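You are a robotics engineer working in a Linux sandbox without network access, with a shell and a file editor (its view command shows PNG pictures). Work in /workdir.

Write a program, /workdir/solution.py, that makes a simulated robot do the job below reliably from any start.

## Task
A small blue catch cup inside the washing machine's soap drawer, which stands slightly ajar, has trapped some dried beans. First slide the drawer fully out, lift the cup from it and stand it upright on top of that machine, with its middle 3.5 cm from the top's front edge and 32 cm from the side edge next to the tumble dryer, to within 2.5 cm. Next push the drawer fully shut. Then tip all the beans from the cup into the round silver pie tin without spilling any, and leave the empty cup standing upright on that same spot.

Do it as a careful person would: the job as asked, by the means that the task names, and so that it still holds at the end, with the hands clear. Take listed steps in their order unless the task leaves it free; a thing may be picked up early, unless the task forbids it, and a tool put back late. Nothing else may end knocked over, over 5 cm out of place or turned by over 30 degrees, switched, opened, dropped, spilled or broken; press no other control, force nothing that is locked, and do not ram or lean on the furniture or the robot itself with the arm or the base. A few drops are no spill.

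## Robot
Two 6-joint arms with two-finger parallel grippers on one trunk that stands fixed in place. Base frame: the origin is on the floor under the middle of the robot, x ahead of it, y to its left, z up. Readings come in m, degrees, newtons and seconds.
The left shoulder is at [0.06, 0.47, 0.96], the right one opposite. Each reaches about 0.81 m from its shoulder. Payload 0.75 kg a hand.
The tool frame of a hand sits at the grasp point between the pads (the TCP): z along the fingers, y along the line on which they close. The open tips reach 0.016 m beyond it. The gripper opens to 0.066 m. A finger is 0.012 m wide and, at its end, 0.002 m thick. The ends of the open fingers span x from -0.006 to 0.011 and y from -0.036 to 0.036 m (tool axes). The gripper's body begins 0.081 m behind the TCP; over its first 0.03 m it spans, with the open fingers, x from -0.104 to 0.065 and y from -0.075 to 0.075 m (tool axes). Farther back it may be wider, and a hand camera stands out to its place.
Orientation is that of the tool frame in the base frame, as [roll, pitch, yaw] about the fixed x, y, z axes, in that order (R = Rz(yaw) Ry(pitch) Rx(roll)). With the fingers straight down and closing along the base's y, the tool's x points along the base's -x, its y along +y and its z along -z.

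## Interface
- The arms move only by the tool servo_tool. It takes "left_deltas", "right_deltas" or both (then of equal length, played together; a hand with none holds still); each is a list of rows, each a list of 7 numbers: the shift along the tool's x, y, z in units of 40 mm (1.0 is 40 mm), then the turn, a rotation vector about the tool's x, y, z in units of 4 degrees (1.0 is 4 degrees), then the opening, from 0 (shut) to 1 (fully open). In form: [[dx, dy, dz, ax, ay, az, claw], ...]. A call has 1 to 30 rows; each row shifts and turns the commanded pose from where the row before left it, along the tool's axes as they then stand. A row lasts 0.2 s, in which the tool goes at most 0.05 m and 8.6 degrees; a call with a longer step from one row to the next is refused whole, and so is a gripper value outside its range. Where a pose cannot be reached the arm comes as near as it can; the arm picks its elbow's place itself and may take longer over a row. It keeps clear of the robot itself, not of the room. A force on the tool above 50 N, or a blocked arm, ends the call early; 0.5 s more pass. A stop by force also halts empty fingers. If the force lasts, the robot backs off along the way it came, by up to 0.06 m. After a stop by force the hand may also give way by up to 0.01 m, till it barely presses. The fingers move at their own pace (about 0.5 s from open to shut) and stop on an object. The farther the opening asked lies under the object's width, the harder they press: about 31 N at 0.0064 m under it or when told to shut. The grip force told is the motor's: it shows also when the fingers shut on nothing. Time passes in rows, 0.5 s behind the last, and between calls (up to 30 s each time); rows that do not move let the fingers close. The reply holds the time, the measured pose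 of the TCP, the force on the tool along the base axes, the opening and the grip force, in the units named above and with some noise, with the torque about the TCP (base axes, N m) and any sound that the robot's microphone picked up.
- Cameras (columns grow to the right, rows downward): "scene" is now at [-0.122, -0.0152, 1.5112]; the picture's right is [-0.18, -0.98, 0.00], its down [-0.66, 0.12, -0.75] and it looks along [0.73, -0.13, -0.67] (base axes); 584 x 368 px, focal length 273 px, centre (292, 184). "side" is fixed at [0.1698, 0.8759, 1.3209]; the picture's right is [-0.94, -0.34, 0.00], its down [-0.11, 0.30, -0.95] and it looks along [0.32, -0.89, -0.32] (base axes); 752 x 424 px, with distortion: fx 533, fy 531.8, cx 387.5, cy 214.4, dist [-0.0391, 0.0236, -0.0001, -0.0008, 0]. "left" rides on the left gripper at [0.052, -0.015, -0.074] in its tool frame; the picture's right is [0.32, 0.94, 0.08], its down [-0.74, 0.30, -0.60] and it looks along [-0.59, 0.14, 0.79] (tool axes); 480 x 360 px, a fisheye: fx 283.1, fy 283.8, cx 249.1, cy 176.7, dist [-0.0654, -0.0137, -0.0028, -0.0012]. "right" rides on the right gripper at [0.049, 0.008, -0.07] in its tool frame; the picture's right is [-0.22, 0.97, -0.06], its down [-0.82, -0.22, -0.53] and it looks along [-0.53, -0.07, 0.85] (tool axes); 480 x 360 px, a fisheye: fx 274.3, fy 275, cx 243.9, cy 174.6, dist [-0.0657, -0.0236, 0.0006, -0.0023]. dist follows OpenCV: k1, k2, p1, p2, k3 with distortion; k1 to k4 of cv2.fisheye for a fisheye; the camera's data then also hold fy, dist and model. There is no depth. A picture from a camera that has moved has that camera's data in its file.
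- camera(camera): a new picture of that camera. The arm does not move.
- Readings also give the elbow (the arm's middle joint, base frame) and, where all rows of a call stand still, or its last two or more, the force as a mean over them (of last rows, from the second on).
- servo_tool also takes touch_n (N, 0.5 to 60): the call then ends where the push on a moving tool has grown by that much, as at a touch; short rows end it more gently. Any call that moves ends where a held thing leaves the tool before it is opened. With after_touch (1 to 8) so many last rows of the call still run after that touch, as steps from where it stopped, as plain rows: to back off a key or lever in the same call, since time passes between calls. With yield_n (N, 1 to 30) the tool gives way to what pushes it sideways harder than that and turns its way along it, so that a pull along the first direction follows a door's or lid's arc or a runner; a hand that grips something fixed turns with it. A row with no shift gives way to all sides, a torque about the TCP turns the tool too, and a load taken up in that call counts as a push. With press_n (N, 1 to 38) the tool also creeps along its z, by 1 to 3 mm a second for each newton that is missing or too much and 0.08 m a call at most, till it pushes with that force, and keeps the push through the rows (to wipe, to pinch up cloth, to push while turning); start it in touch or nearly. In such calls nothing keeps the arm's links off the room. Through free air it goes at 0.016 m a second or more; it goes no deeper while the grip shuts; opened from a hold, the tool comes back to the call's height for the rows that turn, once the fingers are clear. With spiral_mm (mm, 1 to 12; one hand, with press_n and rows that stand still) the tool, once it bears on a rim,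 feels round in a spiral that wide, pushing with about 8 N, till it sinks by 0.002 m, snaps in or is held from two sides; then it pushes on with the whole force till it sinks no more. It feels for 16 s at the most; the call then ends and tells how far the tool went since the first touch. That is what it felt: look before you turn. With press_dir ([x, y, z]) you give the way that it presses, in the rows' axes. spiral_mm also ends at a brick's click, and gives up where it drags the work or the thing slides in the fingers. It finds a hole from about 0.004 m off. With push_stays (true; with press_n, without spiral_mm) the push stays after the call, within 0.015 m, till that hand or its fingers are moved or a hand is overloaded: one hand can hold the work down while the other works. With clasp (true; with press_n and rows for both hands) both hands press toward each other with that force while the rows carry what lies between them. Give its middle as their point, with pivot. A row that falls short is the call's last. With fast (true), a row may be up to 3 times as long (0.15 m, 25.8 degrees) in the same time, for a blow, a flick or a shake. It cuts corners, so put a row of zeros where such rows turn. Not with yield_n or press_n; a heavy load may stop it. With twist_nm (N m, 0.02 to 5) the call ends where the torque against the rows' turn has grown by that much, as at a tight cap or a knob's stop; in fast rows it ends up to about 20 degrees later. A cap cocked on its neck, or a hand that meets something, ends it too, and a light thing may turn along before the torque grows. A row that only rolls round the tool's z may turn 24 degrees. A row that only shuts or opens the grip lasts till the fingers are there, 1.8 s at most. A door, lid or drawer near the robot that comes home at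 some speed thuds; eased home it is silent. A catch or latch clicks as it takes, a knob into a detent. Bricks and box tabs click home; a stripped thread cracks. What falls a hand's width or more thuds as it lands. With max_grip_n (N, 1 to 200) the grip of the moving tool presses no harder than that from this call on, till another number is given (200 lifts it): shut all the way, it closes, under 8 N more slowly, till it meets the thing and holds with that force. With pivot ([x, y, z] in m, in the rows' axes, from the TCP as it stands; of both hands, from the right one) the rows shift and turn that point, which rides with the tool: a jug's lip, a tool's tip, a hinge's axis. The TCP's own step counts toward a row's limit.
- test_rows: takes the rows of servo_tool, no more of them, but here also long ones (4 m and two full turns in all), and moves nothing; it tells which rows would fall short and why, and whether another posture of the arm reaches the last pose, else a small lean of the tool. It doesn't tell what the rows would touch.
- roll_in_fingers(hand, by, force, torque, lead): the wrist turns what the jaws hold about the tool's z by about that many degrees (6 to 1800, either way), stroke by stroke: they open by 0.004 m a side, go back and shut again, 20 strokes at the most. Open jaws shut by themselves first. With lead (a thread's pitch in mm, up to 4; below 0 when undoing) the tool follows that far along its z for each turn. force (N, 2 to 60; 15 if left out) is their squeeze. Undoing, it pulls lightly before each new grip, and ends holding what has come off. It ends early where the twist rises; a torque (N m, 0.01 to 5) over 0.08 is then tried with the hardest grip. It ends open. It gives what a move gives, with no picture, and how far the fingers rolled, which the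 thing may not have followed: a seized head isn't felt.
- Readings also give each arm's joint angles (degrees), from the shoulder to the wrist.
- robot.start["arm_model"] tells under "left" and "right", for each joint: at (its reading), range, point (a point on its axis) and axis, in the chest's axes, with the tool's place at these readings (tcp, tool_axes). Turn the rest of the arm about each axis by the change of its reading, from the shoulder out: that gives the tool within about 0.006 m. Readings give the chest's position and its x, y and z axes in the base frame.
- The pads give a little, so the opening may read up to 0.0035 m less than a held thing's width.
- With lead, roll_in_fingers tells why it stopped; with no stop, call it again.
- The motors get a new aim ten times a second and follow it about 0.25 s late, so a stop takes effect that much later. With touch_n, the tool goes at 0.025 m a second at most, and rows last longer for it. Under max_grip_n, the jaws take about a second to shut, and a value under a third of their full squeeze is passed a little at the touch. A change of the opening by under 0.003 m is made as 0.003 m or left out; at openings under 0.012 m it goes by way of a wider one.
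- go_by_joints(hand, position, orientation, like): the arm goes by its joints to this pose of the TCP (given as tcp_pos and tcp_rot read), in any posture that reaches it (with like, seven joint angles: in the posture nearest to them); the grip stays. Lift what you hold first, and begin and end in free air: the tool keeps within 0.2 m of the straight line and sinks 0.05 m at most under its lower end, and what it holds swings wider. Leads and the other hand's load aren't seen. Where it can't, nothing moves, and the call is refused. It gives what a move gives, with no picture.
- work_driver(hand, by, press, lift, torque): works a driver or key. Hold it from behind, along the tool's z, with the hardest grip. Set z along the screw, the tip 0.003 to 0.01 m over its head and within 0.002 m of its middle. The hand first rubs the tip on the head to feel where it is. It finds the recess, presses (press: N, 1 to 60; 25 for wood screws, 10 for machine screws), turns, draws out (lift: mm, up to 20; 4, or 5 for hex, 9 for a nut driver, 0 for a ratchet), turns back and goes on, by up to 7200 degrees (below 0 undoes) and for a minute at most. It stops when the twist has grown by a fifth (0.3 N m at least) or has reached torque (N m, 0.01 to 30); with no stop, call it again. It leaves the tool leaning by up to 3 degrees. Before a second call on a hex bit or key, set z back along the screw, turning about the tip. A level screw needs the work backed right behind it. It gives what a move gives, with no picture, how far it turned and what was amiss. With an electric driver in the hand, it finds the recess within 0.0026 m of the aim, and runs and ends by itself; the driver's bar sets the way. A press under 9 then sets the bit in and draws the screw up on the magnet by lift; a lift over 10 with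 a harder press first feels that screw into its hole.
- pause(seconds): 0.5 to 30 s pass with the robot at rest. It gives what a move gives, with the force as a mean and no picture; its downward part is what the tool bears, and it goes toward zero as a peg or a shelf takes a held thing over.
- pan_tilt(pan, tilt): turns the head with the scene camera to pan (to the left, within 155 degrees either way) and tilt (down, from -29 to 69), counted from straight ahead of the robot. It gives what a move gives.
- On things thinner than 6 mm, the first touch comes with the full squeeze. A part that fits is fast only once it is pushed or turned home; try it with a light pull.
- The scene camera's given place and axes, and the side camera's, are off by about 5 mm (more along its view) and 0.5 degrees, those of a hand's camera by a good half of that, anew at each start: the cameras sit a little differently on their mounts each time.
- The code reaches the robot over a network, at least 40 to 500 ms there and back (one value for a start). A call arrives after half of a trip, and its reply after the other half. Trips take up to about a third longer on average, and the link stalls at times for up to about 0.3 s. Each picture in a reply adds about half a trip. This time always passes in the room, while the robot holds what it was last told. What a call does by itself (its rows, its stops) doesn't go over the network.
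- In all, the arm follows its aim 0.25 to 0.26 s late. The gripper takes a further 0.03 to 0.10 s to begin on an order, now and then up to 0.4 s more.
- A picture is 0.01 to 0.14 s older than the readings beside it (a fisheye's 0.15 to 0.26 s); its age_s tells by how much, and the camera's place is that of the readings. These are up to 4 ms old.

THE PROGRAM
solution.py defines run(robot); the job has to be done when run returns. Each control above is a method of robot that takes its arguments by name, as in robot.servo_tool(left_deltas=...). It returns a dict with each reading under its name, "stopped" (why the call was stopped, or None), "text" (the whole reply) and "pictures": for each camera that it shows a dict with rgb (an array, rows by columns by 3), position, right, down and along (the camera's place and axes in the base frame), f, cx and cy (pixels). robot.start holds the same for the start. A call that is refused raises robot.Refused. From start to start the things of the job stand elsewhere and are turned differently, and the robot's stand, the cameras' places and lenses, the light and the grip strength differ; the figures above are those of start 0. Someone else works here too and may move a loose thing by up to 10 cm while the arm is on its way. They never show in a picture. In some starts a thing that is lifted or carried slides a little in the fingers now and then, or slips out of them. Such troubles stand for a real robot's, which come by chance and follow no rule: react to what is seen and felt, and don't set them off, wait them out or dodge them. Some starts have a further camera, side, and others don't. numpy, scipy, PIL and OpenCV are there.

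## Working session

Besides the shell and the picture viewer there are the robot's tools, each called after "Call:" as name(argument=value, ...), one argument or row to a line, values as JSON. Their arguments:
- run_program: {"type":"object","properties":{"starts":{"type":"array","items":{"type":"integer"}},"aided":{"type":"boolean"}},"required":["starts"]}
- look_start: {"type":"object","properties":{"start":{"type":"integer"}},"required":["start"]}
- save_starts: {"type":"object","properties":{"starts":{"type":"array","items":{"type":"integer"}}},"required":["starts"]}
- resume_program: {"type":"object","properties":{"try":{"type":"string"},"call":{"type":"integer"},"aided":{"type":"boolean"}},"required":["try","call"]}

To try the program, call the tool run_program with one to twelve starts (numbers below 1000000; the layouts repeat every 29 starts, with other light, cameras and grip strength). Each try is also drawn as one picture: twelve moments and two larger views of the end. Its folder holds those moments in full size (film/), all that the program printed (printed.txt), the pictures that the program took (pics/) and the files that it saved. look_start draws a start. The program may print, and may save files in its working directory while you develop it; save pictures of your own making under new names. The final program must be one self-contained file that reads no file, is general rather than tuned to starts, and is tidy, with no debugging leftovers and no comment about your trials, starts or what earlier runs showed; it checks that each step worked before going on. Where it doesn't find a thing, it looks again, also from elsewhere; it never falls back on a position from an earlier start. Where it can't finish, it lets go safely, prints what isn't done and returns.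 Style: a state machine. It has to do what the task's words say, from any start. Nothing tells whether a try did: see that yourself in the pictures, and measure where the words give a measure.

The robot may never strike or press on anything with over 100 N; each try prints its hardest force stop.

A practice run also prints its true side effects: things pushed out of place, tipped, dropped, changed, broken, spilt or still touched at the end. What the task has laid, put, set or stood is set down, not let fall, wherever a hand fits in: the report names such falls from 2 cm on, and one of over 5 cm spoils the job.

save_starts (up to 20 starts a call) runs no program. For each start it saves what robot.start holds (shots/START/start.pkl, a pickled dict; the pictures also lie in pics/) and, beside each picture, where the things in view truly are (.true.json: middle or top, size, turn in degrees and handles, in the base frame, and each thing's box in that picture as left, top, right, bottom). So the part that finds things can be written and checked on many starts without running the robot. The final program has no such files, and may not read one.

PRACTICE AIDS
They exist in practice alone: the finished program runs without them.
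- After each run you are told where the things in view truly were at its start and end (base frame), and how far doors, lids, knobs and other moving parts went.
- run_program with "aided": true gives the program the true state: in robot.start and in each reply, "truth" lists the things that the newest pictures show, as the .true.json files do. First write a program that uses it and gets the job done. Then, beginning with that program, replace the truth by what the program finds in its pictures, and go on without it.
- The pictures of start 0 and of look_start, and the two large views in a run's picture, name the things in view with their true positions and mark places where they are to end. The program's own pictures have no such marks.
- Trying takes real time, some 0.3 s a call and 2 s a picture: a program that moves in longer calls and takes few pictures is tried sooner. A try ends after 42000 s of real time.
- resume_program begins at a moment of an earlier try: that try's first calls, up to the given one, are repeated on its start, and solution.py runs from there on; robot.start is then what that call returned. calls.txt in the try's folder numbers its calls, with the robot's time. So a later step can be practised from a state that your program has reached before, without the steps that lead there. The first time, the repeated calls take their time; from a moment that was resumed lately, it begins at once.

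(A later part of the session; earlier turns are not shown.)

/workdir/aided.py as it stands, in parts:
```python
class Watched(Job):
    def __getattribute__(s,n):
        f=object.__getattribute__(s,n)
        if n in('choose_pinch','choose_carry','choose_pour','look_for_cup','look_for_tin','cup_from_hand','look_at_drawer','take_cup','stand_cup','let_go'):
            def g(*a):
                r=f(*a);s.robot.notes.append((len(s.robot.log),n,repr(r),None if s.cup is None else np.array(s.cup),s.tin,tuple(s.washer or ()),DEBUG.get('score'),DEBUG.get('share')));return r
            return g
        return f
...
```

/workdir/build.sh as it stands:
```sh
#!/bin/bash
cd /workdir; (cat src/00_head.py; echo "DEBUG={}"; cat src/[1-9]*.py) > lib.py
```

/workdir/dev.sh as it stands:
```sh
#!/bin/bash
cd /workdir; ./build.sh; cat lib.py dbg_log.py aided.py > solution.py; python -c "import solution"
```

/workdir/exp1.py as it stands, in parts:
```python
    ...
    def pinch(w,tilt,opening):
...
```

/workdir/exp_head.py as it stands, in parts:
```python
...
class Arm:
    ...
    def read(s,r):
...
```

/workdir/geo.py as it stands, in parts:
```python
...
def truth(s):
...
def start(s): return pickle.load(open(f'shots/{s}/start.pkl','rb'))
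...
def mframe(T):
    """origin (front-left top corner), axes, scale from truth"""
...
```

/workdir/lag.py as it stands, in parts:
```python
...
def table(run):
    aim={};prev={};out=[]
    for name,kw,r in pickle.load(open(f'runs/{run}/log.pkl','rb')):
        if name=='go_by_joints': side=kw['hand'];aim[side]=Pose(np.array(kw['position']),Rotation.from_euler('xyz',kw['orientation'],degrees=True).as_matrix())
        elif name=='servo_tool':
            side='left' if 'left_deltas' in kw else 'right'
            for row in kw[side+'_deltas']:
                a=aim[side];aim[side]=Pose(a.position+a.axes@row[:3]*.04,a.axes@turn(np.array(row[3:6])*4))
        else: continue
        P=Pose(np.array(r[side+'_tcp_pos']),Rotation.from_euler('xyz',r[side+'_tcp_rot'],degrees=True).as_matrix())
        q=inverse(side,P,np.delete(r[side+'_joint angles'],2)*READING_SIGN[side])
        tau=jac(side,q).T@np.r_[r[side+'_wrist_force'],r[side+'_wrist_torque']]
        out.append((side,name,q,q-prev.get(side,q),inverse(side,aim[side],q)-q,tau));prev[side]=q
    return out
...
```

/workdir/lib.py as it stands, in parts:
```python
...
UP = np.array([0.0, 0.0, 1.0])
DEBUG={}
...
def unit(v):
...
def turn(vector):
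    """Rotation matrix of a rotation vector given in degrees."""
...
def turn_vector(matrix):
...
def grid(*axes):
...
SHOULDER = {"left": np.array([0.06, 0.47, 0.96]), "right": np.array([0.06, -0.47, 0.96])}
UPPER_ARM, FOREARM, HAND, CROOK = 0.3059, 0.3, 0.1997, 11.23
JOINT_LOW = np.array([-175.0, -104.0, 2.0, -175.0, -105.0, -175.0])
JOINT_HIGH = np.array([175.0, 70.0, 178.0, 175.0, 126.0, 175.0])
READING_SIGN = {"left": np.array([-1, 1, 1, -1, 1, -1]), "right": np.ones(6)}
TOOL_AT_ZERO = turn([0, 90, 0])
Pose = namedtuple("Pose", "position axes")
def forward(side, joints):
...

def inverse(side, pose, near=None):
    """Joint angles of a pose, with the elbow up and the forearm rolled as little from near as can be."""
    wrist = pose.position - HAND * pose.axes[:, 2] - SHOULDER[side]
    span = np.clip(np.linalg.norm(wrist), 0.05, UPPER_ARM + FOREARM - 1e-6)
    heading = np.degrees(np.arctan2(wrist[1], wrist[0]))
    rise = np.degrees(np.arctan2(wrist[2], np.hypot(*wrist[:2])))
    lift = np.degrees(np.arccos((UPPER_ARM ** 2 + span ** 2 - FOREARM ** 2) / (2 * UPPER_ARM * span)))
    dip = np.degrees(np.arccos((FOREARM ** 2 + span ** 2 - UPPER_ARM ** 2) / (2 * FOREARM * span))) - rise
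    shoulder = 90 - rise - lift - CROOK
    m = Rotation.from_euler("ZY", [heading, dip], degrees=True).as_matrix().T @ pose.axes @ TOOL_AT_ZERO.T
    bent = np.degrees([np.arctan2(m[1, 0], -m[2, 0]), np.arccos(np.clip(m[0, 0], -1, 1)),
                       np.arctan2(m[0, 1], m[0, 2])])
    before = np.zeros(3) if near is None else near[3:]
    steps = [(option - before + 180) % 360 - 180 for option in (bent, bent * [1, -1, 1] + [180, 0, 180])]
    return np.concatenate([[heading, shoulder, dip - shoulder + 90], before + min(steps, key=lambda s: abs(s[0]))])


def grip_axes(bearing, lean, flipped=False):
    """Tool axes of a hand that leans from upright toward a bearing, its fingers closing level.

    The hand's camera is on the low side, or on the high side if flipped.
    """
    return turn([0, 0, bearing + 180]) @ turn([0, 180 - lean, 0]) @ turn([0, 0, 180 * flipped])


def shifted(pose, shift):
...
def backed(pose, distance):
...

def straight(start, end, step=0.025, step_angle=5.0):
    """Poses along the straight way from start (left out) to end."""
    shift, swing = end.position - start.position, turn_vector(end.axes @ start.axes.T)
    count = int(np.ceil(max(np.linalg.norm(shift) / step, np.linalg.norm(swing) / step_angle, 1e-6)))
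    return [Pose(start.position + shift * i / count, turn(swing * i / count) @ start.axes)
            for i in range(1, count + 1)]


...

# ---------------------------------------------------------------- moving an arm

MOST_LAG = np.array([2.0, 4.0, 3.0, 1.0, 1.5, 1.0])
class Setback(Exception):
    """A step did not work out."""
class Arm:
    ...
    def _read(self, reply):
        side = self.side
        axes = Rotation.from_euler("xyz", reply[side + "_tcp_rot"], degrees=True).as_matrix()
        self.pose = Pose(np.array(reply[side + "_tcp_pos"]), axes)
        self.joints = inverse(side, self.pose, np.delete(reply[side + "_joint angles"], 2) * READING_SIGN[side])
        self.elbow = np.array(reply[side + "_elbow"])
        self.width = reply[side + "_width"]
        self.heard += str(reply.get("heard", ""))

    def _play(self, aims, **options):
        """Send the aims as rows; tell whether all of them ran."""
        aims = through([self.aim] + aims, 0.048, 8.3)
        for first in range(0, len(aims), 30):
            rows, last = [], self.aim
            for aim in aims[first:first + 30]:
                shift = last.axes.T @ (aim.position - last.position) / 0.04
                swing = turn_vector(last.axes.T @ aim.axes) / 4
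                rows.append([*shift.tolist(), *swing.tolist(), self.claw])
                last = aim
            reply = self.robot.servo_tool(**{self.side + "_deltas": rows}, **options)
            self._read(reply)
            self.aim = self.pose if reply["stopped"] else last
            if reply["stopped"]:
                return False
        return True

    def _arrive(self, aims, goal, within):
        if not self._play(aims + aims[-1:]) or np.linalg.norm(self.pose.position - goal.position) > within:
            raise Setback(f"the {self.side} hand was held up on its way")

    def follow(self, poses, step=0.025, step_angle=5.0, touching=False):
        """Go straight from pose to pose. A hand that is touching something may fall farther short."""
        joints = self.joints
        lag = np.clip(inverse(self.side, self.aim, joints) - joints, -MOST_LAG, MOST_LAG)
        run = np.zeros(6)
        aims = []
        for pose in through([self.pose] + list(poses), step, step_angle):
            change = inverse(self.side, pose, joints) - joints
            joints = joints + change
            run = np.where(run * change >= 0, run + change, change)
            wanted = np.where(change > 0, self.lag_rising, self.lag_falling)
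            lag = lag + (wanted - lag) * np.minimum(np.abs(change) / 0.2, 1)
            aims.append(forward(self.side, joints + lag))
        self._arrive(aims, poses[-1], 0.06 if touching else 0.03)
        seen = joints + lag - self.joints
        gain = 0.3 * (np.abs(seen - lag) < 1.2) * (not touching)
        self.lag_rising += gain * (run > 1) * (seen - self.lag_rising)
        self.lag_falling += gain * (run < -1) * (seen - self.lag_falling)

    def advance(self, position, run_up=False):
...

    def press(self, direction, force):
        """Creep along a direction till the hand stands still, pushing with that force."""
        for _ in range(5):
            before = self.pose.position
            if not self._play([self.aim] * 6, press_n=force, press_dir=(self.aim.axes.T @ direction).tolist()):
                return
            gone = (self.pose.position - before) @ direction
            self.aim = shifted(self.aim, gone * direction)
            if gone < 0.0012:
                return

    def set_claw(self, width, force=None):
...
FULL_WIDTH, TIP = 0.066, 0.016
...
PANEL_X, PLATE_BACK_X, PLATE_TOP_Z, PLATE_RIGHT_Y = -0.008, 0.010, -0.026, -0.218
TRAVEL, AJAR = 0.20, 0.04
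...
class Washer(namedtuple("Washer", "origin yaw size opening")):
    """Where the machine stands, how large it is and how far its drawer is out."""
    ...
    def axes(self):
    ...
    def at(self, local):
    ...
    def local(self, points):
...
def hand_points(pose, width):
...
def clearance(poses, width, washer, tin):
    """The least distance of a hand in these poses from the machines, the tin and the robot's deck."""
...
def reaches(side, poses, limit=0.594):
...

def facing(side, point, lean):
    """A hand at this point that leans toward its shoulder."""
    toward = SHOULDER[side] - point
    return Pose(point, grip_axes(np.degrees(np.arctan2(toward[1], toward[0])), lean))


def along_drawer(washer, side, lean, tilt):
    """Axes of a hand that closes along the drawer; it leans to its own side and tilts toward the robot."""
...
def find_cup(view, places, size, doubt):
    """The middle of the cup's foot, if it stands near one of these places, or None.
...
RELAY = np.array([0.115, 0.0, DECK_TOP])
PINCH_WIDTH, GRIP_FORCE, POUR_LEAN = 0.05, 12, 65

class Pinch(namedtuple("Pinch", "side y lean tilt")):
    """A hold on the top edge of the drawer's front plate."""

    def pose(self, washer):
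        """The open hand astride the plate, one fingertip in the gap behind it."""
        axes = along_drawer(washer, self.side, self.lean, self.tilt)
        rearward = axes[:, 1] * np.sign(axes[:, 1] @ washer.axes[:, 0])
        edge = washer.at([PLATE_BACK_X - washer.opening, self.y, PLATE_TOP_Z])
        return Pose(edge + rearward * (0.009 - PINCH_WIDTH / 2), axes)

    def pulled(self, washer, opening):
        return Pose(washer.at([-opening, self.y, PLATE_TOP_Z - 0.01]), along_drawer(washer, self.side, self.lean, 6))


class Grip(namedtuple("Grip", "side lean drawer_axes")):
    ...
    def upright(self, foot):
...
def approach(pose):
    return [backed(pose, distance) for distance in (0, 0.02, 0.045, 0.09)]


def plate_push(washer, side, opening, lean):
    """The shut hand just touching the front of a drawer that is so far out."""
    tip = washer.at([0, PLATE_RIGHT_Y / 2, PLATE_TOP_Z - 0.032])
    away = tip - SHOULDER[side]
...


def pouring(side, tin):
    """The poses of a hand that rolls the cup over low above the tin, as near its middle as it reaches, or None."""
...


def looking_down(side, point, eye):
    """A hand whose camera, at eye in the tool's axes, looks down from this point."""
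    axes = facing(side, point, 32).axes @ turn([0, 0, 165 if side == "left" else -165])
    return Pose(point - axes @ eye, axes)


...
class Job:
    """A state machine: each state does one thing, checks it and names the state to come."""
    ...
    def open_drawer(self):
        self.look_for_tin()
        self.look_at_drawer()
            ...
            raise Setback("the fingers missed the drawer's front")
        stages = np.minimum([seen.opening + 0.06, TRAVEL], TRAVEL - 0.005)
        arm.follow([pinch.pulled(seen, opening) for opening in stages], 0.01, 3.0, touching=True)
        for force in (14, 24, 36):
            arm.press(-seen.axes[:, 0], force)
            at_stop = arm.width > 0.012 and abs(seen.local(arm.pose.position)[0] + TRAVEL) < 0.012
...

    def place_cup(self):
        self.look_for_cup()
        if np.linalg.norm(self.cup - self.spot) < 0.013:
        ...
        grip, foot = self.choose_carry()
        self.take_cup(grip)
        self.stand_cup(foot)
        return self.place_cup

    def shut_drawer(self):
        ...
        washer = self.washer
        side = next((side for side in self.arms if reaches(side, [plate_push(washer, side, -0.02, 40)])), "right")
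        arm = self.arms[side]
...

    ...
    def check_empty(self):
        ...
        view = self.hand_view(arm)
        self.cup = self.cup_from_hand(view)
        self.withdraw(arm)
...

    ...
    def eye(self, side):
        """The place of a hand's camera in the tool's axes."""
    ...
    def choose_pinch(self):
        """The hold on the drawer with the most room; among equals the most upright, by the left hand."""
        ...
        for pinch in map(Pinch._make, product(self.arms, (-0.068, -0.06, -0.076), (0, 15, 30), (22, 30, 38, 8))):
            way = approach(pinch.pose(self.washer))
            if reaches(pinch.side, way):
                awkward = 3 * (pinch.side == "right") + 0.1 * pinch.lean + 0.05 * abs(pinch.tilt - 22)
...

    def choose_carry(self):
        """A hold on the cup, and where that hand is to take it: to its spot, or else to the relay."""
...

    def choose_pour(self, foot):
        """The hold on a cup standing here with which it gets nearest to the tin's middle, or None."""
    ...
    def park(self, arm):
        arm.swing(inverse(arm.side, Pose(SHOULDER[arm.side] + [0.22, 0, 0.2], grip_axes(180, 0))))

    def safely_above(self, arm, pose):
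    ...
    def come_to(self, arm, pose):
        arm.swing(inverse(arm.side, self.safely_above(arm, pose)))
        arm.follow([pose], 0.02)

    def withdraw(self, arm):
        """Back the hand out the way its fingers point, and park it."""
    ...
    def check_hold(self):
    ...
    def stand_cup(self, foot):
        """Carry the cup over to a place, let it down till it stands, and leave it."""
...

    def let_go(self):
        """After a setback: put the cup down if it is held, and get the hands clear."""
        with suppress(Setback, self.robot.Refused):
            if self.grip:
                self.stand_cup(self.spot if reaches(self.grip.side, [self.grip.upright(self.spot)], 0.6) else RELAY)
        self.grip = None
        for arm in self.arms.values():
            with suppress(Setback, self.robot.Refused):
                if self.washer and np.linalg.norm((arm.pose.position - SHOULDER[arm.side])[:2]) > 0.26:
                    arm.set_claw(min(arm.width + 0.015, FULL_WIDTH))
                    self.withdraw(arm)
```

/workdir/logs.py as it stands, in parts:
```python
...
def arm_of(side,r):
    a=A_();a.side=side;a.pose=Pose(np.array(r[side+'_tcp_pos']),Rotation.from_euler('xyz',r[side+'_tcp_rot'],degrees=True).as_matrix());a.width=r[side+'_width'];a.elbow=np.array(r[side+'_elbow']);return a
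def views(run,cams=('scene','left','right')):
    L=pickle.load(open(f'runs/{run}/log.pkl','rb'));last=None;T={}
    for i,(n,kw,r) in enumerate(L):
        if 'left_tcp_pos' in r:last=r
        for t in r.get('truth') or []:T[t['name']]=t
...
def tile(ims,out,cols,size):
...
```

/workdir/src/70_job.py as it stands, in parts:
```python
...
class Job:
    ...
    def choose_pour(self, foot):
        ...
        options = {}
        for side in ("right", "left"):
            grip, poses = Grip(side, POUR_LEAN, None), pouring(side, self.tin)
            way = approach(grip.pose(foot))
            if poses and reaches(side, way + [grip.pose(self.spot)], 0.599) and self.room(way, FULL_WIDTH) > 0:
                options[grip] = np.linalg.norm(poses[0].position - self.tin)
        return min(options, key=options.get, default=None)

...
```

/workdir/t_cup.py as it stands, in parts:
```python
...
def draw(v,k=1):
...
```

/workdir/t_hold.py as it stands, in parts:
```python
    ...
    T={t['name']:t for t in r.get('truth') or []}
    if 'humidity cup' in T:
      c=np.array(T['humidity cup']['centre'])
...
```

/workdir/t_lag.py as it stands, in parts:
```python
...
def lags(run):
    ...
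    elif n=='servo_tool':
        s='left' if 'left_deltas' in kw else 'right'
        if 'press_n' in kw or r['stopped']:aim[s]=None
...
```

```bash
cd /workdir
cat > trace.py <<'E'
from logs import *
import sys,os
np.set_printoptions(precision=0,suppress=True,linewidth=200)
run=sys.argv[1];L=pickle.load(open(f'runs/{run}/log.pkl','rb'));N=pickle.load(open(f'runs/{run}/notes.pkl','rb'))
if len(sys.argv)==2:
    print(run,' '.join(f"{n[0]}:{n[1].replace('look_','').replace('choose_','?')}" for n in N if n[1] not in('cup_from_hand','look_for_tin','look_for_cup'))[:500]);sys.exit()
f=lambda v:' '.join('%d'%round(x) for x in v)
for i,(n,kw,r) in enumerate(L,1):
    if not int(sys.argv[2])<=i<=int(sys.argv[3]):continue
    s=kw.get('hand') or ('left' if 'left_deltas' in kw else 'right' if 'right_deltas' in kw else None)
    T={t['name']:t for t in r.get('truth') or []};c=T.get('humidity cup')
    if s:print(i,s[0],n[0]+str(len(kw.get(s+'_deltas',[])))+('P' if 'press_n' in kw else ''),'t%.0f'%r['t'],'p',f(np.array(r[s+'_tcp_pos'])*1000),'q',f(np.delete(r[s+'_joint angles'],2)*READING_SIGN[s]),'F',f(r[s+'_wrist_force']),'w%.0f'%(r[s+'_width']*1000),*(['cup',f(np.array(c['centre'])*1000),c['tilt']] if c else []),r['stopped'] or '',r.get('heard',''))
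    for m in N:
        if m[0]==i and m[1] not in('take_cup','stand_cup'):print('   ',i,m[1],' '.join(m[2].split())[:60] if 'choose' in m[1] or 'drawer' in m[1] else f(m[4]*1000) if 'tin' in m[1] else f(m[3]*1000) if m[3] is not None else '')
E
for s in 4 27 8 16; do python trace.py 012_start$s; done; python trace.py 012_start27 5 22
```

```text
012_start4 6:at_drawer 6:?pinch 13:let_go 15:at_drawer 15:?pinch 34:?carry 44:take_cup 53:stand_cup 55:?carry 65:take_cup 73:stand_cup 75:at_drawer 87:at_drawer 89:?pour 99:take_cup 112:let_go 114:?pour 114:?pour 116:?carry 128:let_go 136:?carry 148:let_go 160:?carry 170:let_go 183:let_go 196:let_go 209:let_go 222:let_go 235:let_go 248:let_go
012_start27 6:at_drawer 6:?pinch 20:let_go 22:at_drawer 22:?pinch 35:let_go 37:at_drawer 37:?pinch 50:let_go 52:at_drawer 52:?pinch 65:let_go 67:at_drawer 67:?pinch 80:let_go 82:at_drawer 82:?pinch 95:let_go 97:at_drawer 97:?pinch 110:let_go 112:at_drawer 112:?pinch 125:let_go 127:at_drawer 127:?pinch 140:let_go 142:at_drawer 142:?pinch 155:let_go 157:at_drawer 157:?pinch 170:let_go
012_start8 6:at_drawer 6:?pinch 25:?carry 33:take_cup 42:stand_cup 44:?carry 54:take_cup 63:stand_cup 65:at_drawer 76:at_drawer 78:?pour 88:take_cup 100:let_go 102:?pour 102:?pour 104:?carry 112:let_go 114:?carry 122:let_go 124:?carry 132:let_go 134:?carry 142:let_go 144:?carry 152:let_go 154:?carry 162:let_go 164:?carry 172:let_go 174:?carry 182:let_go 184:?carry 192:let_go 194:?carry 202:let_go
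012_start16 6:at_drawer 6:?pinch 25:?carry 35:take_cup 45:stand_cup 47:?carry 55:take_cup 63:stand_cup 65:at_drawer 77:at_drawer 79:?pour 89:take_cup 105:stand_cup 113:let_go 121:let_go 129:let_go 137:let_go 145:let_go 153:let_go 161:let_go 169:let_go 177:let_go 185:let_go 193:let_go
    5 look_for_tin 698 -252 852
    6 look_at_drawer np.float64(0.03687303316786817)
    6 choose_pinch Pinch(side='left', y=-0.068, lean=0, tilt=30)
7 l s3 t11 p 284 470 1156 q 0 -22 93 0 110 0 F 7 0 7 w50 cup 634 -77 771 0  
8 l g0 t14 p 517 41 1002 q -43 38 48 -1 66 91 F -19 17 -5 w50 cup 634 -77 771 0  
9 l s7 t16 p 528 24 895 q -43 45 57 -1 48 92 F 4 -4 6 w50 cup 634 -77 771 0  
11 l s7 t19 p 547 11 848 q -43 54 48 -1 48 92 F -22 19 1 w50 cup 634 -77 771 0  
13 l s11 t23 p 552 9 853 q -43 56 45 -1 50 92 F -22 21 0 w50 cup 634 -77 771 0  
14 l s6 t25 p 561 -3 821 q -43 63 36 -1 52 92 F -24 24 1 w50 cup 634 -77 771 0  
15 l s3 t28 p 563 -4 821 q -43 64 35 -1 52 92 F -8 7 4 w33 cup 633 -76 771 0  
16 l s19 t32 p 519 36 844 q -43 69 15 0 87 91 F -11 11 -4 w21 cup 588 -32 771 0 stopped in row 8 (left hand): the held thing left the tool; the commanded pose is now the measured one 
17 l s3 t33 p 520 35 847 q -43 69 15 0 86 91 F -9 8 0 w36 cup 588 -32 771 0  
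18 l s10 t36 p 512 43 942 q -43 60 15 0 92 91 F -7 5 -3 w36 cup 588 -32 771 0  
19 l s5 t38 p 470 83 1008 q -43 37 46 0 86 91 F 22 -19 5 w36 cup 588 -32 771 0  
20 l g0 t41 p 286 470 1156 q 0 -22 93 0 109 1 F 11 -1 7 w36 cup 588 -32 771 0  
    20 let_go 
    21 look_for_tin 698 -252 852
    22 look_at_drawer np.float64(0.03687303316786817)
    22 choose_pinch Pinch(side='left', y=-0.068, lean=0, tilt=30)
```

```bash
cd /workdir && python trace.py 012_start4 6 13; python trace.py 012_start4 98 112; python trace.py 012_start8 87 100
```

```text
    6 look_at_drawer np.float64(0.03841767679928869)
    6 choose_pinch Pinch(side='left', y=-0.06, lean=30, tilt=38)
7 l s3 t8 p 284 470 1156 q 0 -22 94 0 109 0 F 10 -2 5 w50 cup 511 87 746 0  
8 l g0 t10 p 374 160 995 q -42 -6 122 -20 19 82 F 2 0 6 w50 cup 511 87 746 0  
9 l s9 t12 p 375 157 898 q -42 6 130 -110 7 174 F -1 -2 2 w50 cup 511 87 746 0  
10 l s3 t14 p 374 157 897 q -42 6 130 -112 7 175 F 0 0 1 w65 cup 511 87 746 0  
11 l s11 t17 p 350 190 998 q -40 -13 129 -24 20 87 F 10 -11 -2 w65 cup 511 87 746 0  
12 l s3 t18 p 334 208 1043 q -39 -21 126 -17 30 80 F 1 -3 -10 w65 cup 511 87 746 0  
13 l g0 t20 p 283 469 1152 q 0 -22 94 0 109 0 F 2 -2 -8 w65 cup 511 87 746 0  
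    13 let_go 
98 r s8 t160 p 464 -159 861 q 36 25 125 -5 -35 2 F -11 -9 4 w66 cup 462 -156 853 0  
99 r s3 t162 p 464 -159 860 q 36 25 125 -5 -35 3 F -6 -6 8 w50 cup 460 -155 853 0  
100 r s7 t164 p 463 -158 921 q 37 15 124 -8 -24 6 F -3 -1 -13 w50 cup 459 -154 914 0  
101 r s12 t167 p 592 5 916 q 42 46 68 -2 2 2 F -19 -18 2 w50 cup 589 9 908 0  
    102 look_for_tin 576 26 826
103 r s25 t173 p 595 5 913 q 42 47 67 -49 1 -41 F -3 -5 6 w50 cup 599 7 914 80  
104 r s30 t180 p 594 3 907 q 42 48 68 -83 0 -79 F 9 6 -14 w50 cup 596 12 914 127  
105 r s7 t182 p 586 -1 922 q 42 45 76 -175 15 3 F 17 17 -6 w50 cup 583 4 919 136  
106 r s29 t188 p 595 4 916 q 41 47 68 -124 -1 124 F 8 5 -12 w50 cup 590 11 915 3  
107 r s2 t189 p 594 6 917 q 41 47 67 -132 -2 131 F -2 2 -5 w50 cup 589 12 915 2  
108 r s14 t191 p 590 0 917 q 41 45 69 -129 -1 129 F 15 6 -14 w50 cup 585 7 915 2  
109 r s6 t192 p 590 1 917 q 41 45 69 -128 -1 128 F -3 1 -2 w50 cup 586 8 916 2  
110 r s14 t192 p 589 1 917 q 41 45 69 -128 -1 128 F 4 3 -7 w50 cup 585 8 916 2  
111 r s3 t194 p 588 2 918 q 42 45 69 -128 -1 128 F 7 3 -8 w65 cup 604 52 863 73  
112 r s14 t195 p 589 3 921 q 42 45 69 -128 -1 128 F -2 1 -2 w65 cup 621 59 860 84  
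    112 let_go 462 -159 824
87 r s8 t160 p 541 -254 875 q 25 24 122 5 -31 -4 F -14 -4 4 w66 cup 540 -276 869 0  
88 r s3 t162 p 541 -254 874 q 25 25 121 5 -30 -3 F -12 -5 4 w51 cup 539 -272 869 0  
89 r s8 t164 p 541 -254 949 q 25 13 119 9 -17 -7 F -3 -1 -11 w51 cup 538 -270 945 1  
90 r s12 t167 p 628 -70 944 q 35 40 73 10 2 -10 F -21 -9 0 w51 cup 627 -85 942 1  
    91 look_for_tin 610 -52 854
92 r s25 t174 p 624 -67 938 q 36 41 74 -35 0 -55 F -5 -6 5 w51 cup 633 -87 945 79  
93 r s30 t180 p 627 -72 936 q 35 41 75 -60 -1 -104 F 10 13 -14 w51 cup 636 -83 954 129  
94 r s6 t182 p 620 -77 951 q 35 39 82 -1 -15 -172 F 18 15 -6 w51 cup 628 -93 969 140  
95 r s29 t189 p 625 -68 942 q 35 40 74 61 1 -61 F 3 3 -6 w50 cup 626 -84 940 2  
96 r s2 t190 p 626 -68 943 q 35 40 74 60 1 -60 F 4 4 -7 w50 cup 626 -84 941 2  
97 r s15 t191 p 625 -68 947 q 35 40 74 60 1 -60 F 13 6 -13 w50 cup 626 -84 945 2  
98 r s19 t194 p 641 50 1018 q 41 66 14 4 31 -3 F -8 -6 1 w50 cup 641 39 1022 7  
99 r s3 t195 p 643 48 1012 q 41 66 13 3 32 -3 F -5 -3 3 w65 cup 571 -53 883 86  thud
100 r s17 t196 p 643 47 1005 q 41 67 12 3 33 -3 F 1 0 1 w65 cup 571 -53 883 87  
    100 let_go 541 -255 838
```

```bash
cd /workdir
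python - <<'E'
import pickle
for run,ids in(('012_start4',(9,107,108)),('012_start8',(97,98))):
  L=pickle.load(open(f'runs/{run}/log.pkl','rb'))
  base=set(L[6][2])
  for i in ids:
    n,kw,r=L[i-1];print(run,i,{k:r[k] for k in r if k not in base},[l[:400] for l in r['text'].split('\n') if l.split(':')[0] not in base])
st=pickle.load(open('/workdir/shots/0/start.pkl','rb'));m=st['arm_model']['right']
print({k:(v if k in('range',) else type(v)) for k,v in m.items()})
for k,v in m.items():
    if isinstance(v,list) and isinstance(v[0],dict):print([j['range'] for j in v])
E
```

```text
012_start4 9 {'left hand out of reach, approached as far as the arm can': 'row 6 (row 6: joint 6 at its end (1 is at the shoulder); short by 0.007 m and 0.0 degrees)'} ['left hand out of reach, approached as far as the arm can: row 6 (row 6: joint 6 at its end (1 is at the shoulder); short by 0.007 m and 0.0 degrees)']
012_start4 107 {"right joints allow a turn about the tool's z of": [70.0, -340.0]} ["right joints allow a turn about the tool's z of: [70.0, -340.0]"]
012_start4 108 {'right hand out of reach, approached as far as the arm can': "row 1 (row 1: the arm can't take that pose from this posture; short by 0.016 m and 1.0 degrees)", "right joints allow a turn about the tool's z of": [160.0, -340.0]} ["right hand out of reach, approached as far as the arm can: row 1 (row 1: the arm can't take that pose from this posture; short by 0.016 m and 1.0 degrees)", "right joints allow a turn about the tool's z of: [160.0, -340.0]"]
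012_start8 97 {'right hand out of reach, approached as far as the arm can': "row 1 (row 1: the arm can't take that pose from this posture; short by 0.022 m and 1.0 degrees)", "right joints allow a turn about the tool's z of": [320.0, -190.0], 'stops so far': '1, the hardest at 50 N'} ["right hand out of reach, approached as far as the arm can: row 1 (row 1: the arm can't take that pose from this posture; short by 0.022 m and 1.0 degrees)", "right joints allow a turn about the tool's z of: [320.0, -190.0]", 'stops so far: 1, the hardest at 50 N']
012_start8 98 {'right hand out of reach, approached as far as the arm can': 'row 3 (row 3: the arm is stretched; short by 0.005 m and 0.0 degrees)', "right joints allow a turn about the tool's z of": [170.0, -170.0], 'stops so far': '1, the hardest at 50 N'} ['right hand out of reach, approached as far as the arm can: row 3 (row 3: the arm is stretched; short by 0.005 m and 0.0 degrees)', "right joints allow a turn about the tool's z of: [170.0, -170.0]", 'stops so far: 1, the hardest at 50 N']
{'at': <class 'list'>, 'range': [[-175.0, 175.0], [-104.0, 70.0], [0.0, 0.0], [2.0, 178.0], [-175.0, 175.0], [-105.0, 126.0], [-175.0, 175.0]], 'point': <class 'list'>, 'axis': <class 'list'>, 'slides': <class 'list'>, 'tcp': <class 'list'>, 'tool_axes': <class 'list'>}
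```

```bash
cd /workdir
python - <<'E'
from logs import *
from t_cup import draw
import pickle
ims=[]
N=pickle.load(open('runs/012_start16/notes.pkl','rb'))
for v in views('012_start16',('left','right')):
    if 105<v.i<120:
        c=[n for n in N if n[0]<v.i][-1][3];a=np.arange(-.036,.037,.003);DEBUG.clear()
        print(v.i,find_cup(v,c+grid(a,a,[-.012,0,.012]),.98,.01),c,DEBUG['score'],DEBUG.get('fit'))
        ims+=[v.raw,draw(v)]
tile(ims[:2],'v/a.png',2,(480,360))
E
```

```text
109 None [ 0.6 -0.1  0.8] 0.1286161 Fit(values=array([ 0.6, -0.1,  0.8, -0.8, -0.3]), support=array([0.2, 0. , 0.6]), seen=array([0.8, 0. , 0.7]))
117 None [ 0.6 -0.1  0.8] 0.12242268 Fit(values=array([ 0.6, -0.1,  0.8,  0.2, -0.3]), support=array([0.1, 0. , 0.4]), seen=array([0.8, 0. , 0.7]))
```

View /workdir/v/a.png

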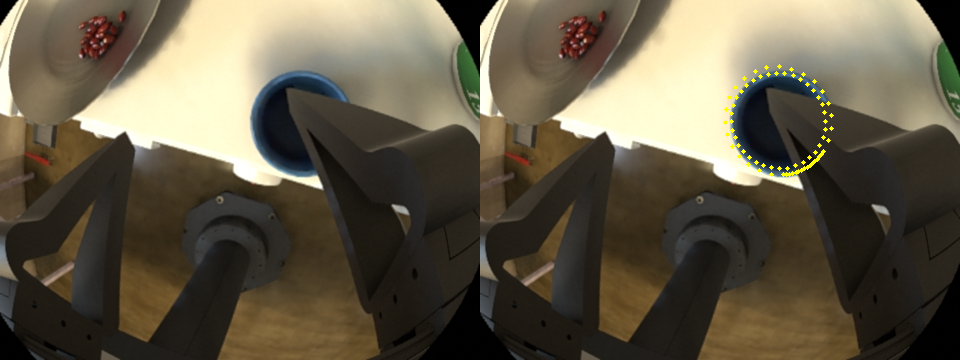

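```bash
cd /workdir && python - <<'E'
s=open('src/20_kin.py').read()
a=s.index('def inverse')
s=s[:a]+'''def bearing_of(vector):
    return float(np.degrees(np.arctan2(vector[1], vector[0])))


def inverse(side, pose):
    """Joint angles of a pose, with the elbow up and the forearm rolled as little as can be."""
    wrist = pose.position - HAND * pose.axes[:, 2] - SHOULDER[side]
    span = np.clip(np.linalg.norm(wrist), 0.05, UPPER_ARM + FOREARM - 0.0015)
    heading, rise = bearing_of(wrist), bearing_of([np.hypot(*wrist[:2]), wrist[2]])
    lift = np.degrees(np.arccos((UPPER_ARM ** 2 + span ** 2 - FOREARM ** 2) / (2 * UPPER_ARM * span)))
    dip = np.degrees(np.arccos((FOREARM ** 2 + span ** 2 - UPPER_ARM ** 2) / (2 * FOREARM * span))) - rise
    shoulder = 90 - rise - lift - CROOK
    hand = Rotation.from_euler("ZY", [heading, dip], degrees=True).as_matrix().T @ pose.axes @ TOOL_AT_ZERO.T
    ahead, aside, down = hand[:, 0] * [1, 1, -1]
    twist = (bearing_of([down, aside]) + 90) % 180 - 90 if abs(aside) > 0.012 or abs(down) > 0.2 else 0.0
    bend = bearing_of([ahead, down * np.cos(np.radians(twist)) + aside * np.sin(np.radians(twist))])
    rest = Rotation.from_euler("XY", [twist, bend], degrees=True).as_matrix().T @ hand
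    return np.array([heading, shoulder, dip - shoulder + 90, twist, bend, bearing_of(rest[1:, 1])])


'''
s=s.replace('''JOINT_LOW = np.array([-175.0, -104.0, 2.0, -175.0, -105.0, -175.0])
JOINT_HIGH = np.array([175.0, 70.0, 178.0, 175.0, 126.0, 175.0])
''','''TWIST, BEND, ROLL = 3, 4, 5
''')
open('src/20_kin.py','w').write(s)

s=open('src/30_arm.py').read()
a=s.index('def straight');b=s.index('# ---------------------------------------------------------------- moving')
s=s[:a]+'''def moved_to(side, pose, position):
    """The pose taken to another position, turned as far as the arm swings on the way."""
    swing = bearing_of(position - SHOULDER[side]) - bearing_of(pose.position - SHOULDER[side])
    return Pose(position, turn([0, 0, swing]) @ pose.axes)


def through(side, poses, step=0.025, step_angle=5.0):
    """Poses along the straight ways from each pose to the next; the first is left out."""
    way = []
    for start, end in zip(poses, poses[1:]):
        shift = end.position - start.position
        twist = turn_vector(moved_to(side, start, end.position).axes.T @ end.axes)
        angle = np.linalg.norm(turn_vector(start.axes.T @ end.axes))
        count = int(np.ceil(max(np.linalg.norm(shift) / step, angle / step_angle, 1e-6)))
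        for share in np.arange(1, count + 1) / count:
            pose = moved_to(side, start, start.position + share * shift)
            way.append(Pose(pose.position, pose.axes @ turn(share * twist)))
    return way


'''+s[b:]
s=s.replace('''def grip_axes(bearing, lean, flipped=False):
    """Tool axes of a hand that leans from upright toward a bearing, its fingers closing level.

    The hand's camera is on the low side, or on the high side if flipped.
    """
    return turn([0, 0, bearing + 180]) @ turn([0, 180 - lean, 0]) @ turn([0, 0, 180 * flipped])
''','''def grip_axes(bearing, lean):
    """Tool axes of a hand whose wrist leans from upright toward a bearing, its camera on the low side."""
    return turn([0, 0, bearing + 180]) @ turn([0, 180 - lean, 0])
''')
s=s.replace('''        self.joints = inverse(side, self.pose, np.delete(reply[side + "_joint angles"], 2) * READING_SIGN[side])
''','')
a=s.index('    def _play');b=s.index('    def press(')
s=s[:a]+'''    def _play(self, aims, **options):
        """Send the aims as rows; tell whether all of them ran in full."""
        aims = through(self.side, [self.aim] + aims, 0.045, 7.5)
        for first in range(0, len(aims), 30):
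            rows, last = [], self.aim
            for aim in aims[first:first + 30]:
                shift = last.axes.T @ (aim.position - last.position) / 0.04
                swing = turn_vector(last.axes.T @ aim.axes) / 4
                rows.append([*shift.tolist(), *swing.tolist(), self.claw])
                last = aim
            reply = self.robot.servo_tool(**{self.side + "_deltas": rows}, **options)
            self._read(reply)
            if reply["stopped"] or "out of reach" in reply["text"]:
                self.aim = self.pose
                return False
            self.aim = last
        return True

    def _hop(self, aim):
        """Go to an aim by the joints; tell whether the arm got there."""
        joints = inverse(self.side, aim)
        aim = forward(self.side, joints)
        reply = self.robot.go_by_joints(
            hand=self.side, position=aim.position.tolist(),
            orientation=Rotation.from_matrix(aim.axes).as_euler("xyz", degrees=True).tolist(),
            like=np.insert(joints * READING_SIGN[self.side], 2, 0).tolist())
        self._read(reply)
        self.aim = self.pose if reply["stopped"] else aim
        return not reply["stopped"]

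    def _travel(self, aims, goal, within):
        """Rows lose control of the forearm's twist where the wrist is straight, so there the arm hops by its joints."""
        straight = [abs(inverse(self.side, aim)[BEND]) < 8 for aim in [self.aim] + aims]
        if any(straight):
            ran = all(self._hop(aim) for aim in aims[::-4][::-1])
        else:
            ran = self._play(aims + aims[-1:])
        if not ran or np.linalg.norm(self.pose.position - goal) > within:
            raise Setback(f"the {self.side} hand was held up on its way")

    def swing(self, pose):
        """Go a long way through free air."""
        if not self._hop(pose):
            raise Setback(f"the {self.side} arm was held up on its way")

    def follow(self, poses, step=0.025, step_angle=5.0, touching=False):
        """Go straight from pose to pose. A hand that is touching something may fall farther short."""
        joints = inverse(self.side, self.pose)
        lag = np.clip(inverse(self.side, self.aim) - joints, -MOST_LAG, MOST_LAG)
        run = np.zeros(6)
        aims = []
        for pose in through(self.side, [self.pose] + list(poses), step, step_angle):
            change = inverse(self.side, pose) - joints
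            joints = joints + change
            run = np.where(run * change >= 0, run + change, change)
            wanted = np.where(change > 0, self.lag_rising, self.lag_falling)
            lag = lag + (wanted - lag) * np.minimum(np.abs(change) / 0.2, 1)
            aims.append(forward(self.side, joints + lag))
        self._travel(aims, poses[-1].position, 0.06 if touching else 0.03)
        seen = joints + lag - inverse(self.side, self.pose)
        gain = 0.3 * (np.abs(seen - lag) < 1.2) * (not touching)
        self.lag_rising += gain * (run > 1) * (seen - self.lag_rising)
        self.lag_falling += gain * (run < -1) * (seen - self.lag_falling)

    def advance(self, position, run_up=False):
        """Go on to a nearby position with the lag as it is; a run-up frees joints that stick."""
        end = self.aim.position + position - self.pose.position
        back, aside = -self.aim.axes[:, 2], unit(np.cross(UP, position - SHOULDER[self.side]))
        for place in [end + 0.03 * back + 0.008 * aside] * run_up + [end]:
            aims = through(self.side, [self.aim, moved_to(self.side, self.aim, place)], 0.008)
            self._travel(aims, place - end + position, 0.04 if run_up else 0.018)

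'''+s[b:]
s=s.replace("self.aim = shifted(self.aim, gone * direction)","self.aim = shifted(self.aim, gone * direction)")
open('src/30_arm.py','w').write(s)

s=open('src/50_room.py').read()
s=s.replace('''    toward = SHOULDER[side] - point
    return Pose(point, grip_axes(np.degrees(np.arctan2(toward[1], toward[0])), lean))''','''    return Pose(point, grip_axes(bearing_of(SHOULDER[side] - point), lean))''')
s=s.replace('''def facing(''','''def runs_smoothly(side, poses):
    """Whether the arm reaches all along this way with its wrist well bent."""
    way = poses[:1] + through(side, poses, 0.04, 10)
    joints = np.abs([inverse(side, pose) for pose in way])
    return reaches(side, way) and joints[:, BEND].min() > 15 and joints[:, TWIST].max() < 80


def facing(''')
open('src/50_room.py','w').write(s)

s=open('src/70_job.py').read()
s=s.replace('''class Pinch(namedtuple("Pinch", "side y lean tilt")):
    """A hold on the top edge of the drawer's front plate."""''','''class Pinch(namedtuple("Pinch", "side y lean tilt")):
    """A hold on the top edge of the drawer's front plate."""''')
s=s.replace('''    def pulled(self, washer, opening):
        return Pose(washer.at([-opening, self.y, PLATE_TOP_Z - 0.01]), along_drawer(washer, self.side, self.lean, 6))
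''','''    def pull(self, washer):
        """The way out with the drawer, on which the hand rights itself as far as its reach allows."""
        way = []
        for opening in np.minimum([washer.opening + 0.06, TRAVEL], TRAVEL - 0.005):
            point = washer.at([-opening, self.y, PLATE_TOP_Z - 0.01])
            poses = [Pose(point, along_drawer(washer, self.side, self.lean, tilt)) for tilt in range(6, self.tilt + 1, 2)]
            way.append(next((pose for pose in poses if reaches(self.side, [pose], 0.585)), poses[-1]))
        return way
''')
a=s.index('def plate_push');b=s.index('def pouring')
s=s[:a]+'''class Push(namedtuple("Push", "side slant first_lean lean")):
    """A push of the shut fingers on the drawer's front plate."""

    def pose(self, washer, opening, lean):
        """The hand just touching a drawer that is so far out."""
        tip = washer.at([0, PLATE_RIGHT_Y / 2, PLATE_TOP_Z - 0.032])
        pose = backed(Pose(tip, grip_axes(washer.yaw + 180 + self.slant, lean)), TIP)
        points = washer.local(hand_points(pose, 0))
        foremost = points[points[:, 2] < PLATE_TOP_Z, 0].max()
        return shifted(pose, washer.axes[:, 0] * washer.size * (PANEL_X - opening - foremost))

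    def way(self, washer):
        first = self.pose(washer, washer.opening + 0.025, self.first_lean)
        return [shifted(first, 0.07 * UP), first, self.pose(washer, washer.opening / 2 + 0.008, self.lean),
                self.pose(washer, 0.008, self.lean)]


'''+s[b:]
s=s.replace('''    axes = facing(side, point, 32).axes @ turn([0, 0, 165 if side == "left" else -165])
''','''    axes = turn([0, 0, 20 if side == "left" else -20]) @ facing(side, point, 26).axes @ turn([0, 0, 180])
''')
a=s.index('        stages = np.minimum');b=s.index('        for force in (14, 24, 36):\n            arm.press(-seen')
s=s[:a]+'        arm.follow(pinch.pull(seen), 0.01, 3.0, touching=True)\n'+s[b:]
a=s.index('        side = next((side for side in self.arms if reaches(side, [plate_push');b=s.index('        for force in (14, 24, 36):\n            arm.press(washer')
s=s[:a]+'''        push = self.choose_push()
        arm, way = self.arms[push.side], push.way(washer)
        arm.set_claw(0, GRIP_FORCE)
        self.come_to(arm, way[0])
        arm.follow(way[1:2], 0.015)
        arm.heard = ""
        arm.follow(way[2:], 0.01, 3.0, touching=True)
'''+s[b:]
s=s.replace('''            way = approach(pinch.pose(self.washer))
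            if reaches(pinch.side, way):''','''            way = approach(pinch.pose(self.washer))
            if runs_smoothly(pinch.side, way + pinch.pull(self.washer)):''')
s=s.replace("for distance in (0, 0.02, 0.045, 0.09)]","for distance in (0.09, 0.045, 0.02, 0)]")
s=s.replace('''    def choose_carry''','''    def choose_push(self):
        """The push with the most room, and among equals the straightest."""
        options = {}
        for push in map(Push._make, product(self.arms, (0, 25, -25, 50, -50), (35, 22, 10), (35, 45, 55))):
            way = push.way(self.washer)
            home = push.pose(self.washer, -0.015, push.lean)
            if runs_smoothly(push.side, way + [home]):
                room = min(self.room(way[:2], 0), clearance(way[3:], 0, self.washer._replace(opening=-0.02), self.tin))
                options[push] = min(1000 * room, 12) - 0.05 * abs(push.slant) - 0.02 * abs(push.lean - push.first_lean)
        if not options:
            raise Setback("the drawer is out of reach")
        return max(options, key=options.get)

    def choose_carry''')
s=s.replace('''        arm.swing(inverse(arm.side, Pose(SHOULDER[arm.side] + [0.22, 0, 0.2], grip_axes(180, 0))))''','''        arm.swing(Pose(SHOULDER[arm.side] + [0.22, 0, 0.2], grip_axes(180, 0)))''')
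s=s.replace("arm.swing(inverse(arm.side, self.safely_above(arm, pose)))","arm.swing(self.safely_above(arm, pose))")
a=s.index('    def let_go')
s=s[:a]+'''    def let_go(self):
        """After a setback: put the cup down if it is held, and get the hands clear."""
        for _ in range(3):
            with suppress(Setback, self.robot.Refused):
                if self.grip:
                    self.check_hold()
                    self.stand_cup(self.spot if reaches(self.grip.side, [self.grip.upright(self.spot)], 0.6) else RELAY)
        for arm in self.arms.values():
            with suppress(Setback, self.robot.Refused):
                if self.grip and self.grip.side == arm.side:
                    arm.press(-UP, 4)
                if self.washer and np.linalg.norm((arm.pose.position - SHOULDER[arm.side])[:2]) > 0.26:
                    arm.set_claw(min(arm.width + 0.015, FULL_WIDTH))
                    self.withdraw(arm)
        self.grip = None


'''
open('src/70_job.py','w').write(s)
s=open('aided.py').read().replace("'choose_carry',","'choose_carry','choose_push',");open('aided.py','w').write(s)
E
./dev.sh; cat > t_plan.py <<'E'
from lib import *
import geo,sys,time
np.set_printoptions(precision=3,suppress=True,linewidth=200)
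class Fake:
    def __init__(s,n):s.start=geo.start(n)
def job(s):
    T=geo.truth(s);o,R,k=geo.mframe(T);j=Job(Fake(s))
    j.washer=Washer(o,np.degrees(np.arctan2(R[1,0],R[0,0])),k,.04)
    j.tin=np.array([*T['pie tin']['centre'][:2],o[2]]);return j
if __name__=='__main__':
  for s in (map(int,sys.argv[1:]) if sys.argv[1:] else range(29)):
    j=job(s);t=time.time();p=j.choose_pinch();r=j.room(approach(p.pose(j.washer)),.05)
    j.washer=j.washer._replace(opening=.2);j.cup=j.washer.at([-.105,-.0705,-.109])
    g,f=j.choose_carry();r2=j.room(approach(g.pose(j.cup)),.066);tilt=np.degrees(np.arcsin(g.drawer_axes[:,2]@j.washer.axes[:,0]))
    u=j.choose_push();q=j.choose_pour(j.spot)
    ld=inverse('right',looking_down('right',j.spot+.19*UP,j.eye('right')))
    print(s,p.side[0],p[1:],'%.0f'%(r*1000),'|',g.side[0],g.lean,'%.0f %.0f'%(tilt,r2*1000),'R' if f is RELAY else 'S','|',u.side[0],u[1:],'|',q and (q.side[0],round(1000*np.linalg.norm((pouring(q.side,j.tin)[0].position-j.tin)[:2])),round(1000*j.room(approach(q.pose(j.spot)),.066)),round(1000*j.room(through(q.side,pouring(q.side,j.tin)),.054))),ld[3:].round(),'%.1f'%(time.time()-t))
E
python t_plan.py 0 2 3 4 5 6 8 15 16 20 23 27
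```

```text
0 l (-0.068, 0, 22) 10 | l 0 -0 10 R | l (0, 22, 35) | ('l', 25, 10, 7) [ -13.   57. -150.] 0.4
2 l (-0.068, 0, 22) 10 | l 0 -0 10 R | l (0, 10, 35) | ('l', 25, 12, 7) [ -11.   68. -153.] 0.4
3 l (-0.068, 0, 22) 10 | l 0 -0 10 R | l (0, 10, 35) | ('r', 25, 26, 9) [ -15.   50. -146.] 0.4
4 l (-0.06, 0, 38) -4 | l 0 6 8 R | l (0, 10, 35) | ('r', 25, 14, 9) [ -17.   44. -144.] 0.4
5 l (-0.068, 15, 38) -4 | l 5 6 9 R | l (0, 10, 55) | ('l', 25, 6, 8) [ -14.   52. -148.] 0.4
6 l (-0.068, 0, 22) 10 | l 0 -0 10 R | l (0, 22, 35) | ('l', 25, 11, 9) [ -12.   62. -151.] 0.4
8 l (-0.076, 0, 38) -2 | r 0 6 12 S | r (0, 22, 45) | ('r', 25, 26, 8) [ -15.   49. -147.] 0.4
15 l (-0.068, 0, 22) 10 | l 0 -0 10 R | l (0, 22, 35) | ('l', 25, 10, 7) [ -13.   56. -149.] 0.4
16 l (-0.06, 15, 30) 7 | l 0 -0 10 R | l (0, 35, 35) | ('r', 35, 18, 9) [ -14.   55. -148.] 0.4
20 l (-0.068, 0, 22) 10 | l 0 -0 10 R | l (0, 10, 35) | ('r', 32, 26, 9) [ -14.   53. -148.] 0.4
23 l (-0.068, 0, 22) 10 | r 0 0 13 S | r (0, 10, 35) | ('r', 25, 26, 8) [ -16.   46. -143.] 0.5Traceback (most recent call last):
  File "/workdir/t_plan.py", line 15, in <module>
    u=j.choose_push();q=j.choose_pour(j.spot)
  File "/workdir/lib.py", line 978, in choose_push
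    raise Setback("the drawer is out of reach")
lib.Setback: the drawer is out of reach
```

```bash
cd /workdir && python - <<'E'
s=open('src/70_job.py').read()
s=s.replace('"side slant first_lean lean"','"side y slant first_lean lean"').replace("[0, PLATE_RIGHT_Y / 2, PLATE_TOP_Z - 0.032]","[0, self.y, PLATE_TOP_Z - 0.032]")
s=s.replace("product(self.arms, (0, 25, -25, 50, -50), (35, 22, 10), (35, 45, 55))","product(self.arms, (-0.11, -0.17), (0, 25, -25, 50, -50), (35, 22, 10), (35, 45, 55))")
s=s.replace("options[grip] = np.linalg.norm(poses[0].position - self.tin)","options[grip] = np.linalg.norm((poses[0].position - self.tin)[:2]) + 0.012 * (side == \"left\")").replace('for side in ("right", "left"):\n            grip, poses','for side in self.arms:\n            grip, poses')
open('src/70_job.py','w').write(s)
E
./dev.sh; python t_plan.py 5 27 7 26
cat > events.py <<'E'
from logs import *
import sys,geo
f=lambda v:','.join('%d'%round(x*1000) for x in v)
for run in sys.argv[1:]:
  L=pickle.load(open(f'runs/{run}/log.pkl','rb'));N=pickle.load(open(f'runs/{run}/notes.pkl','rb'));P={};out=[];last=None;held=None
  for i,(n,kw,r) in enumerate(L,1):
    if 'left_tcp_pos' in r:last=r
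    for m in N:
        if m[0]==i and m[1].startswith(('choose','let_go')):out.append(f"{i}:{m[1].replace('choose_','').upper()}")
    if r.get('heard','click')!='click' or r.get('stopped') or 'out of reach' in r['text']:out.append(f"{i}:[{r.get('heard','')} {str(r['stopped'] or '')[:70]} {'SHORT'*('out of reach' in r['text'])}]")
    for t in r.get('truth') or []:
        if 'moves' in t or 'centre' not in t:continue
        c=np.array(t['centre']);nm=t['name']
        if nm=='humidity cup':
            h=[(s,arm_of(s,last)) for s in SHOULDER];h=[a.pose.axes.T@(c-a.pose.position) for s,a in h if np.linalg.norm(c-a.pose.position)<.05 and .04<a.width<.062]
            was=held;held=h[0] if h else None
            if h and was is not None and np.linalg.norm(held-was)>.009:out.append(f'{i}:slide({f(held-was)})')
            dr=[x for x in r['truth'] if 'soap' in x['name']]
            if h or was is not None or (dr and abs(dr[0]['now']-P.get('dr',0))>.002):
                P[nm]=c;P['dr']=dr[0]['now'] if dr else P.get('dr');continue
        if nm in P and np.linalg.norm(c-P[nm])>.004:out.append(f"{i}:{nm.split()[-1]}({f(c-P[nm])})")
        P[nm]=c
  print(run,' '.join(out))
E
python events.py 012_start4 012_start8 012_start16 | cut -c1-420
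```

```text
5 l (-0.068, 15, 38) -4 | l 5 6 9 R | l (-0.17, 0, 10, 55) | ('r', 25, 26, 8) [ -14.   52. -148.] 0.6
27 l (-0.076, 0, 38) 4 | l 0 12 8 R | r (-0.17, 50, 35, 45) | ('r', 25, 11, 8) [ -17.   45. -142.] 0.5
7 l (-0.068, 0, 22) 10 | r 5 0 9 S | l (-0.11, 0, 22, 35) | ('r', 25, 26, 8) [ -15.   49. -145.] 0.6
26 l (-0.068, 0, 22) 10 | r 0 0 13 S | l (-0.11, 0, 10, 35) | ('r', 25, 26, 9) [ -18.   40. -141.] 0.7
012_start4 6:PINCH 9:[  SHORT] 9:tin(47,-21,0) 10:tin(4,-2,0) 13:LET_GO 15:PINCH 34:CARRY 55:CARRY 79:[  SHORT] 89:POUR 105:slide(-10,2,-1) 106:slide(3,14,0) 108:[  SHORT] 109:[  SHORT] 110:[  SHORT] 112:LET_GO 112:[  SHORT] 112:cup(17,7,-3) 113:cup(-5,-3,0) 114:POUR 114:POUR 114:cup(1,-4,-2) 115:cup(-9,-6,1) 116:CARRY 117:cup(-4,0,0) 125:[  SHORT] 128:LET_GO 136:CARRY 145:[  SHORT] 148:LET_GO 160:CARRY 170:LET_GO 18
012_start8 6:PINCH 25:CARRY 44:CARRY 71:[click stopped in row 6 (left hand): the force on the tool passed its limit a ] 78:POUR 92:slide(15,7,1) 93:slide(-2,14,0) 95:slide(-13,-29,1) 97:[  SHORT] 98:[  SHORT] 99:[thud  ] 100:LET_GO 100:[  SHORT] 102:POUR 102:POUR 104:CARRY 112:LET_GO 114:CARRY 122:LET_GO 124:CARRY 132:LET_GO 134:CARRY 142:LET_GO 144:CARRY 152:LET_GO 154:CARRY 162:LET_GO 164:CARRY 172:LET_GO 174:CARRY
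012_start16 6:PINCH 25:CARRY 47:CARRY 79:POUR 93:slide(-8,-7,0) 94:slide(5,-8,0) 96:slide(2,17,0) 113:LET_GO 121:LET_GO 129:LET_GO 137:LET_GO 145:LET_GO 153:LET_GO 161:LET_GO 169:LET_GO 177:LET_GO 185:LET_GO 193:LET_GO
```

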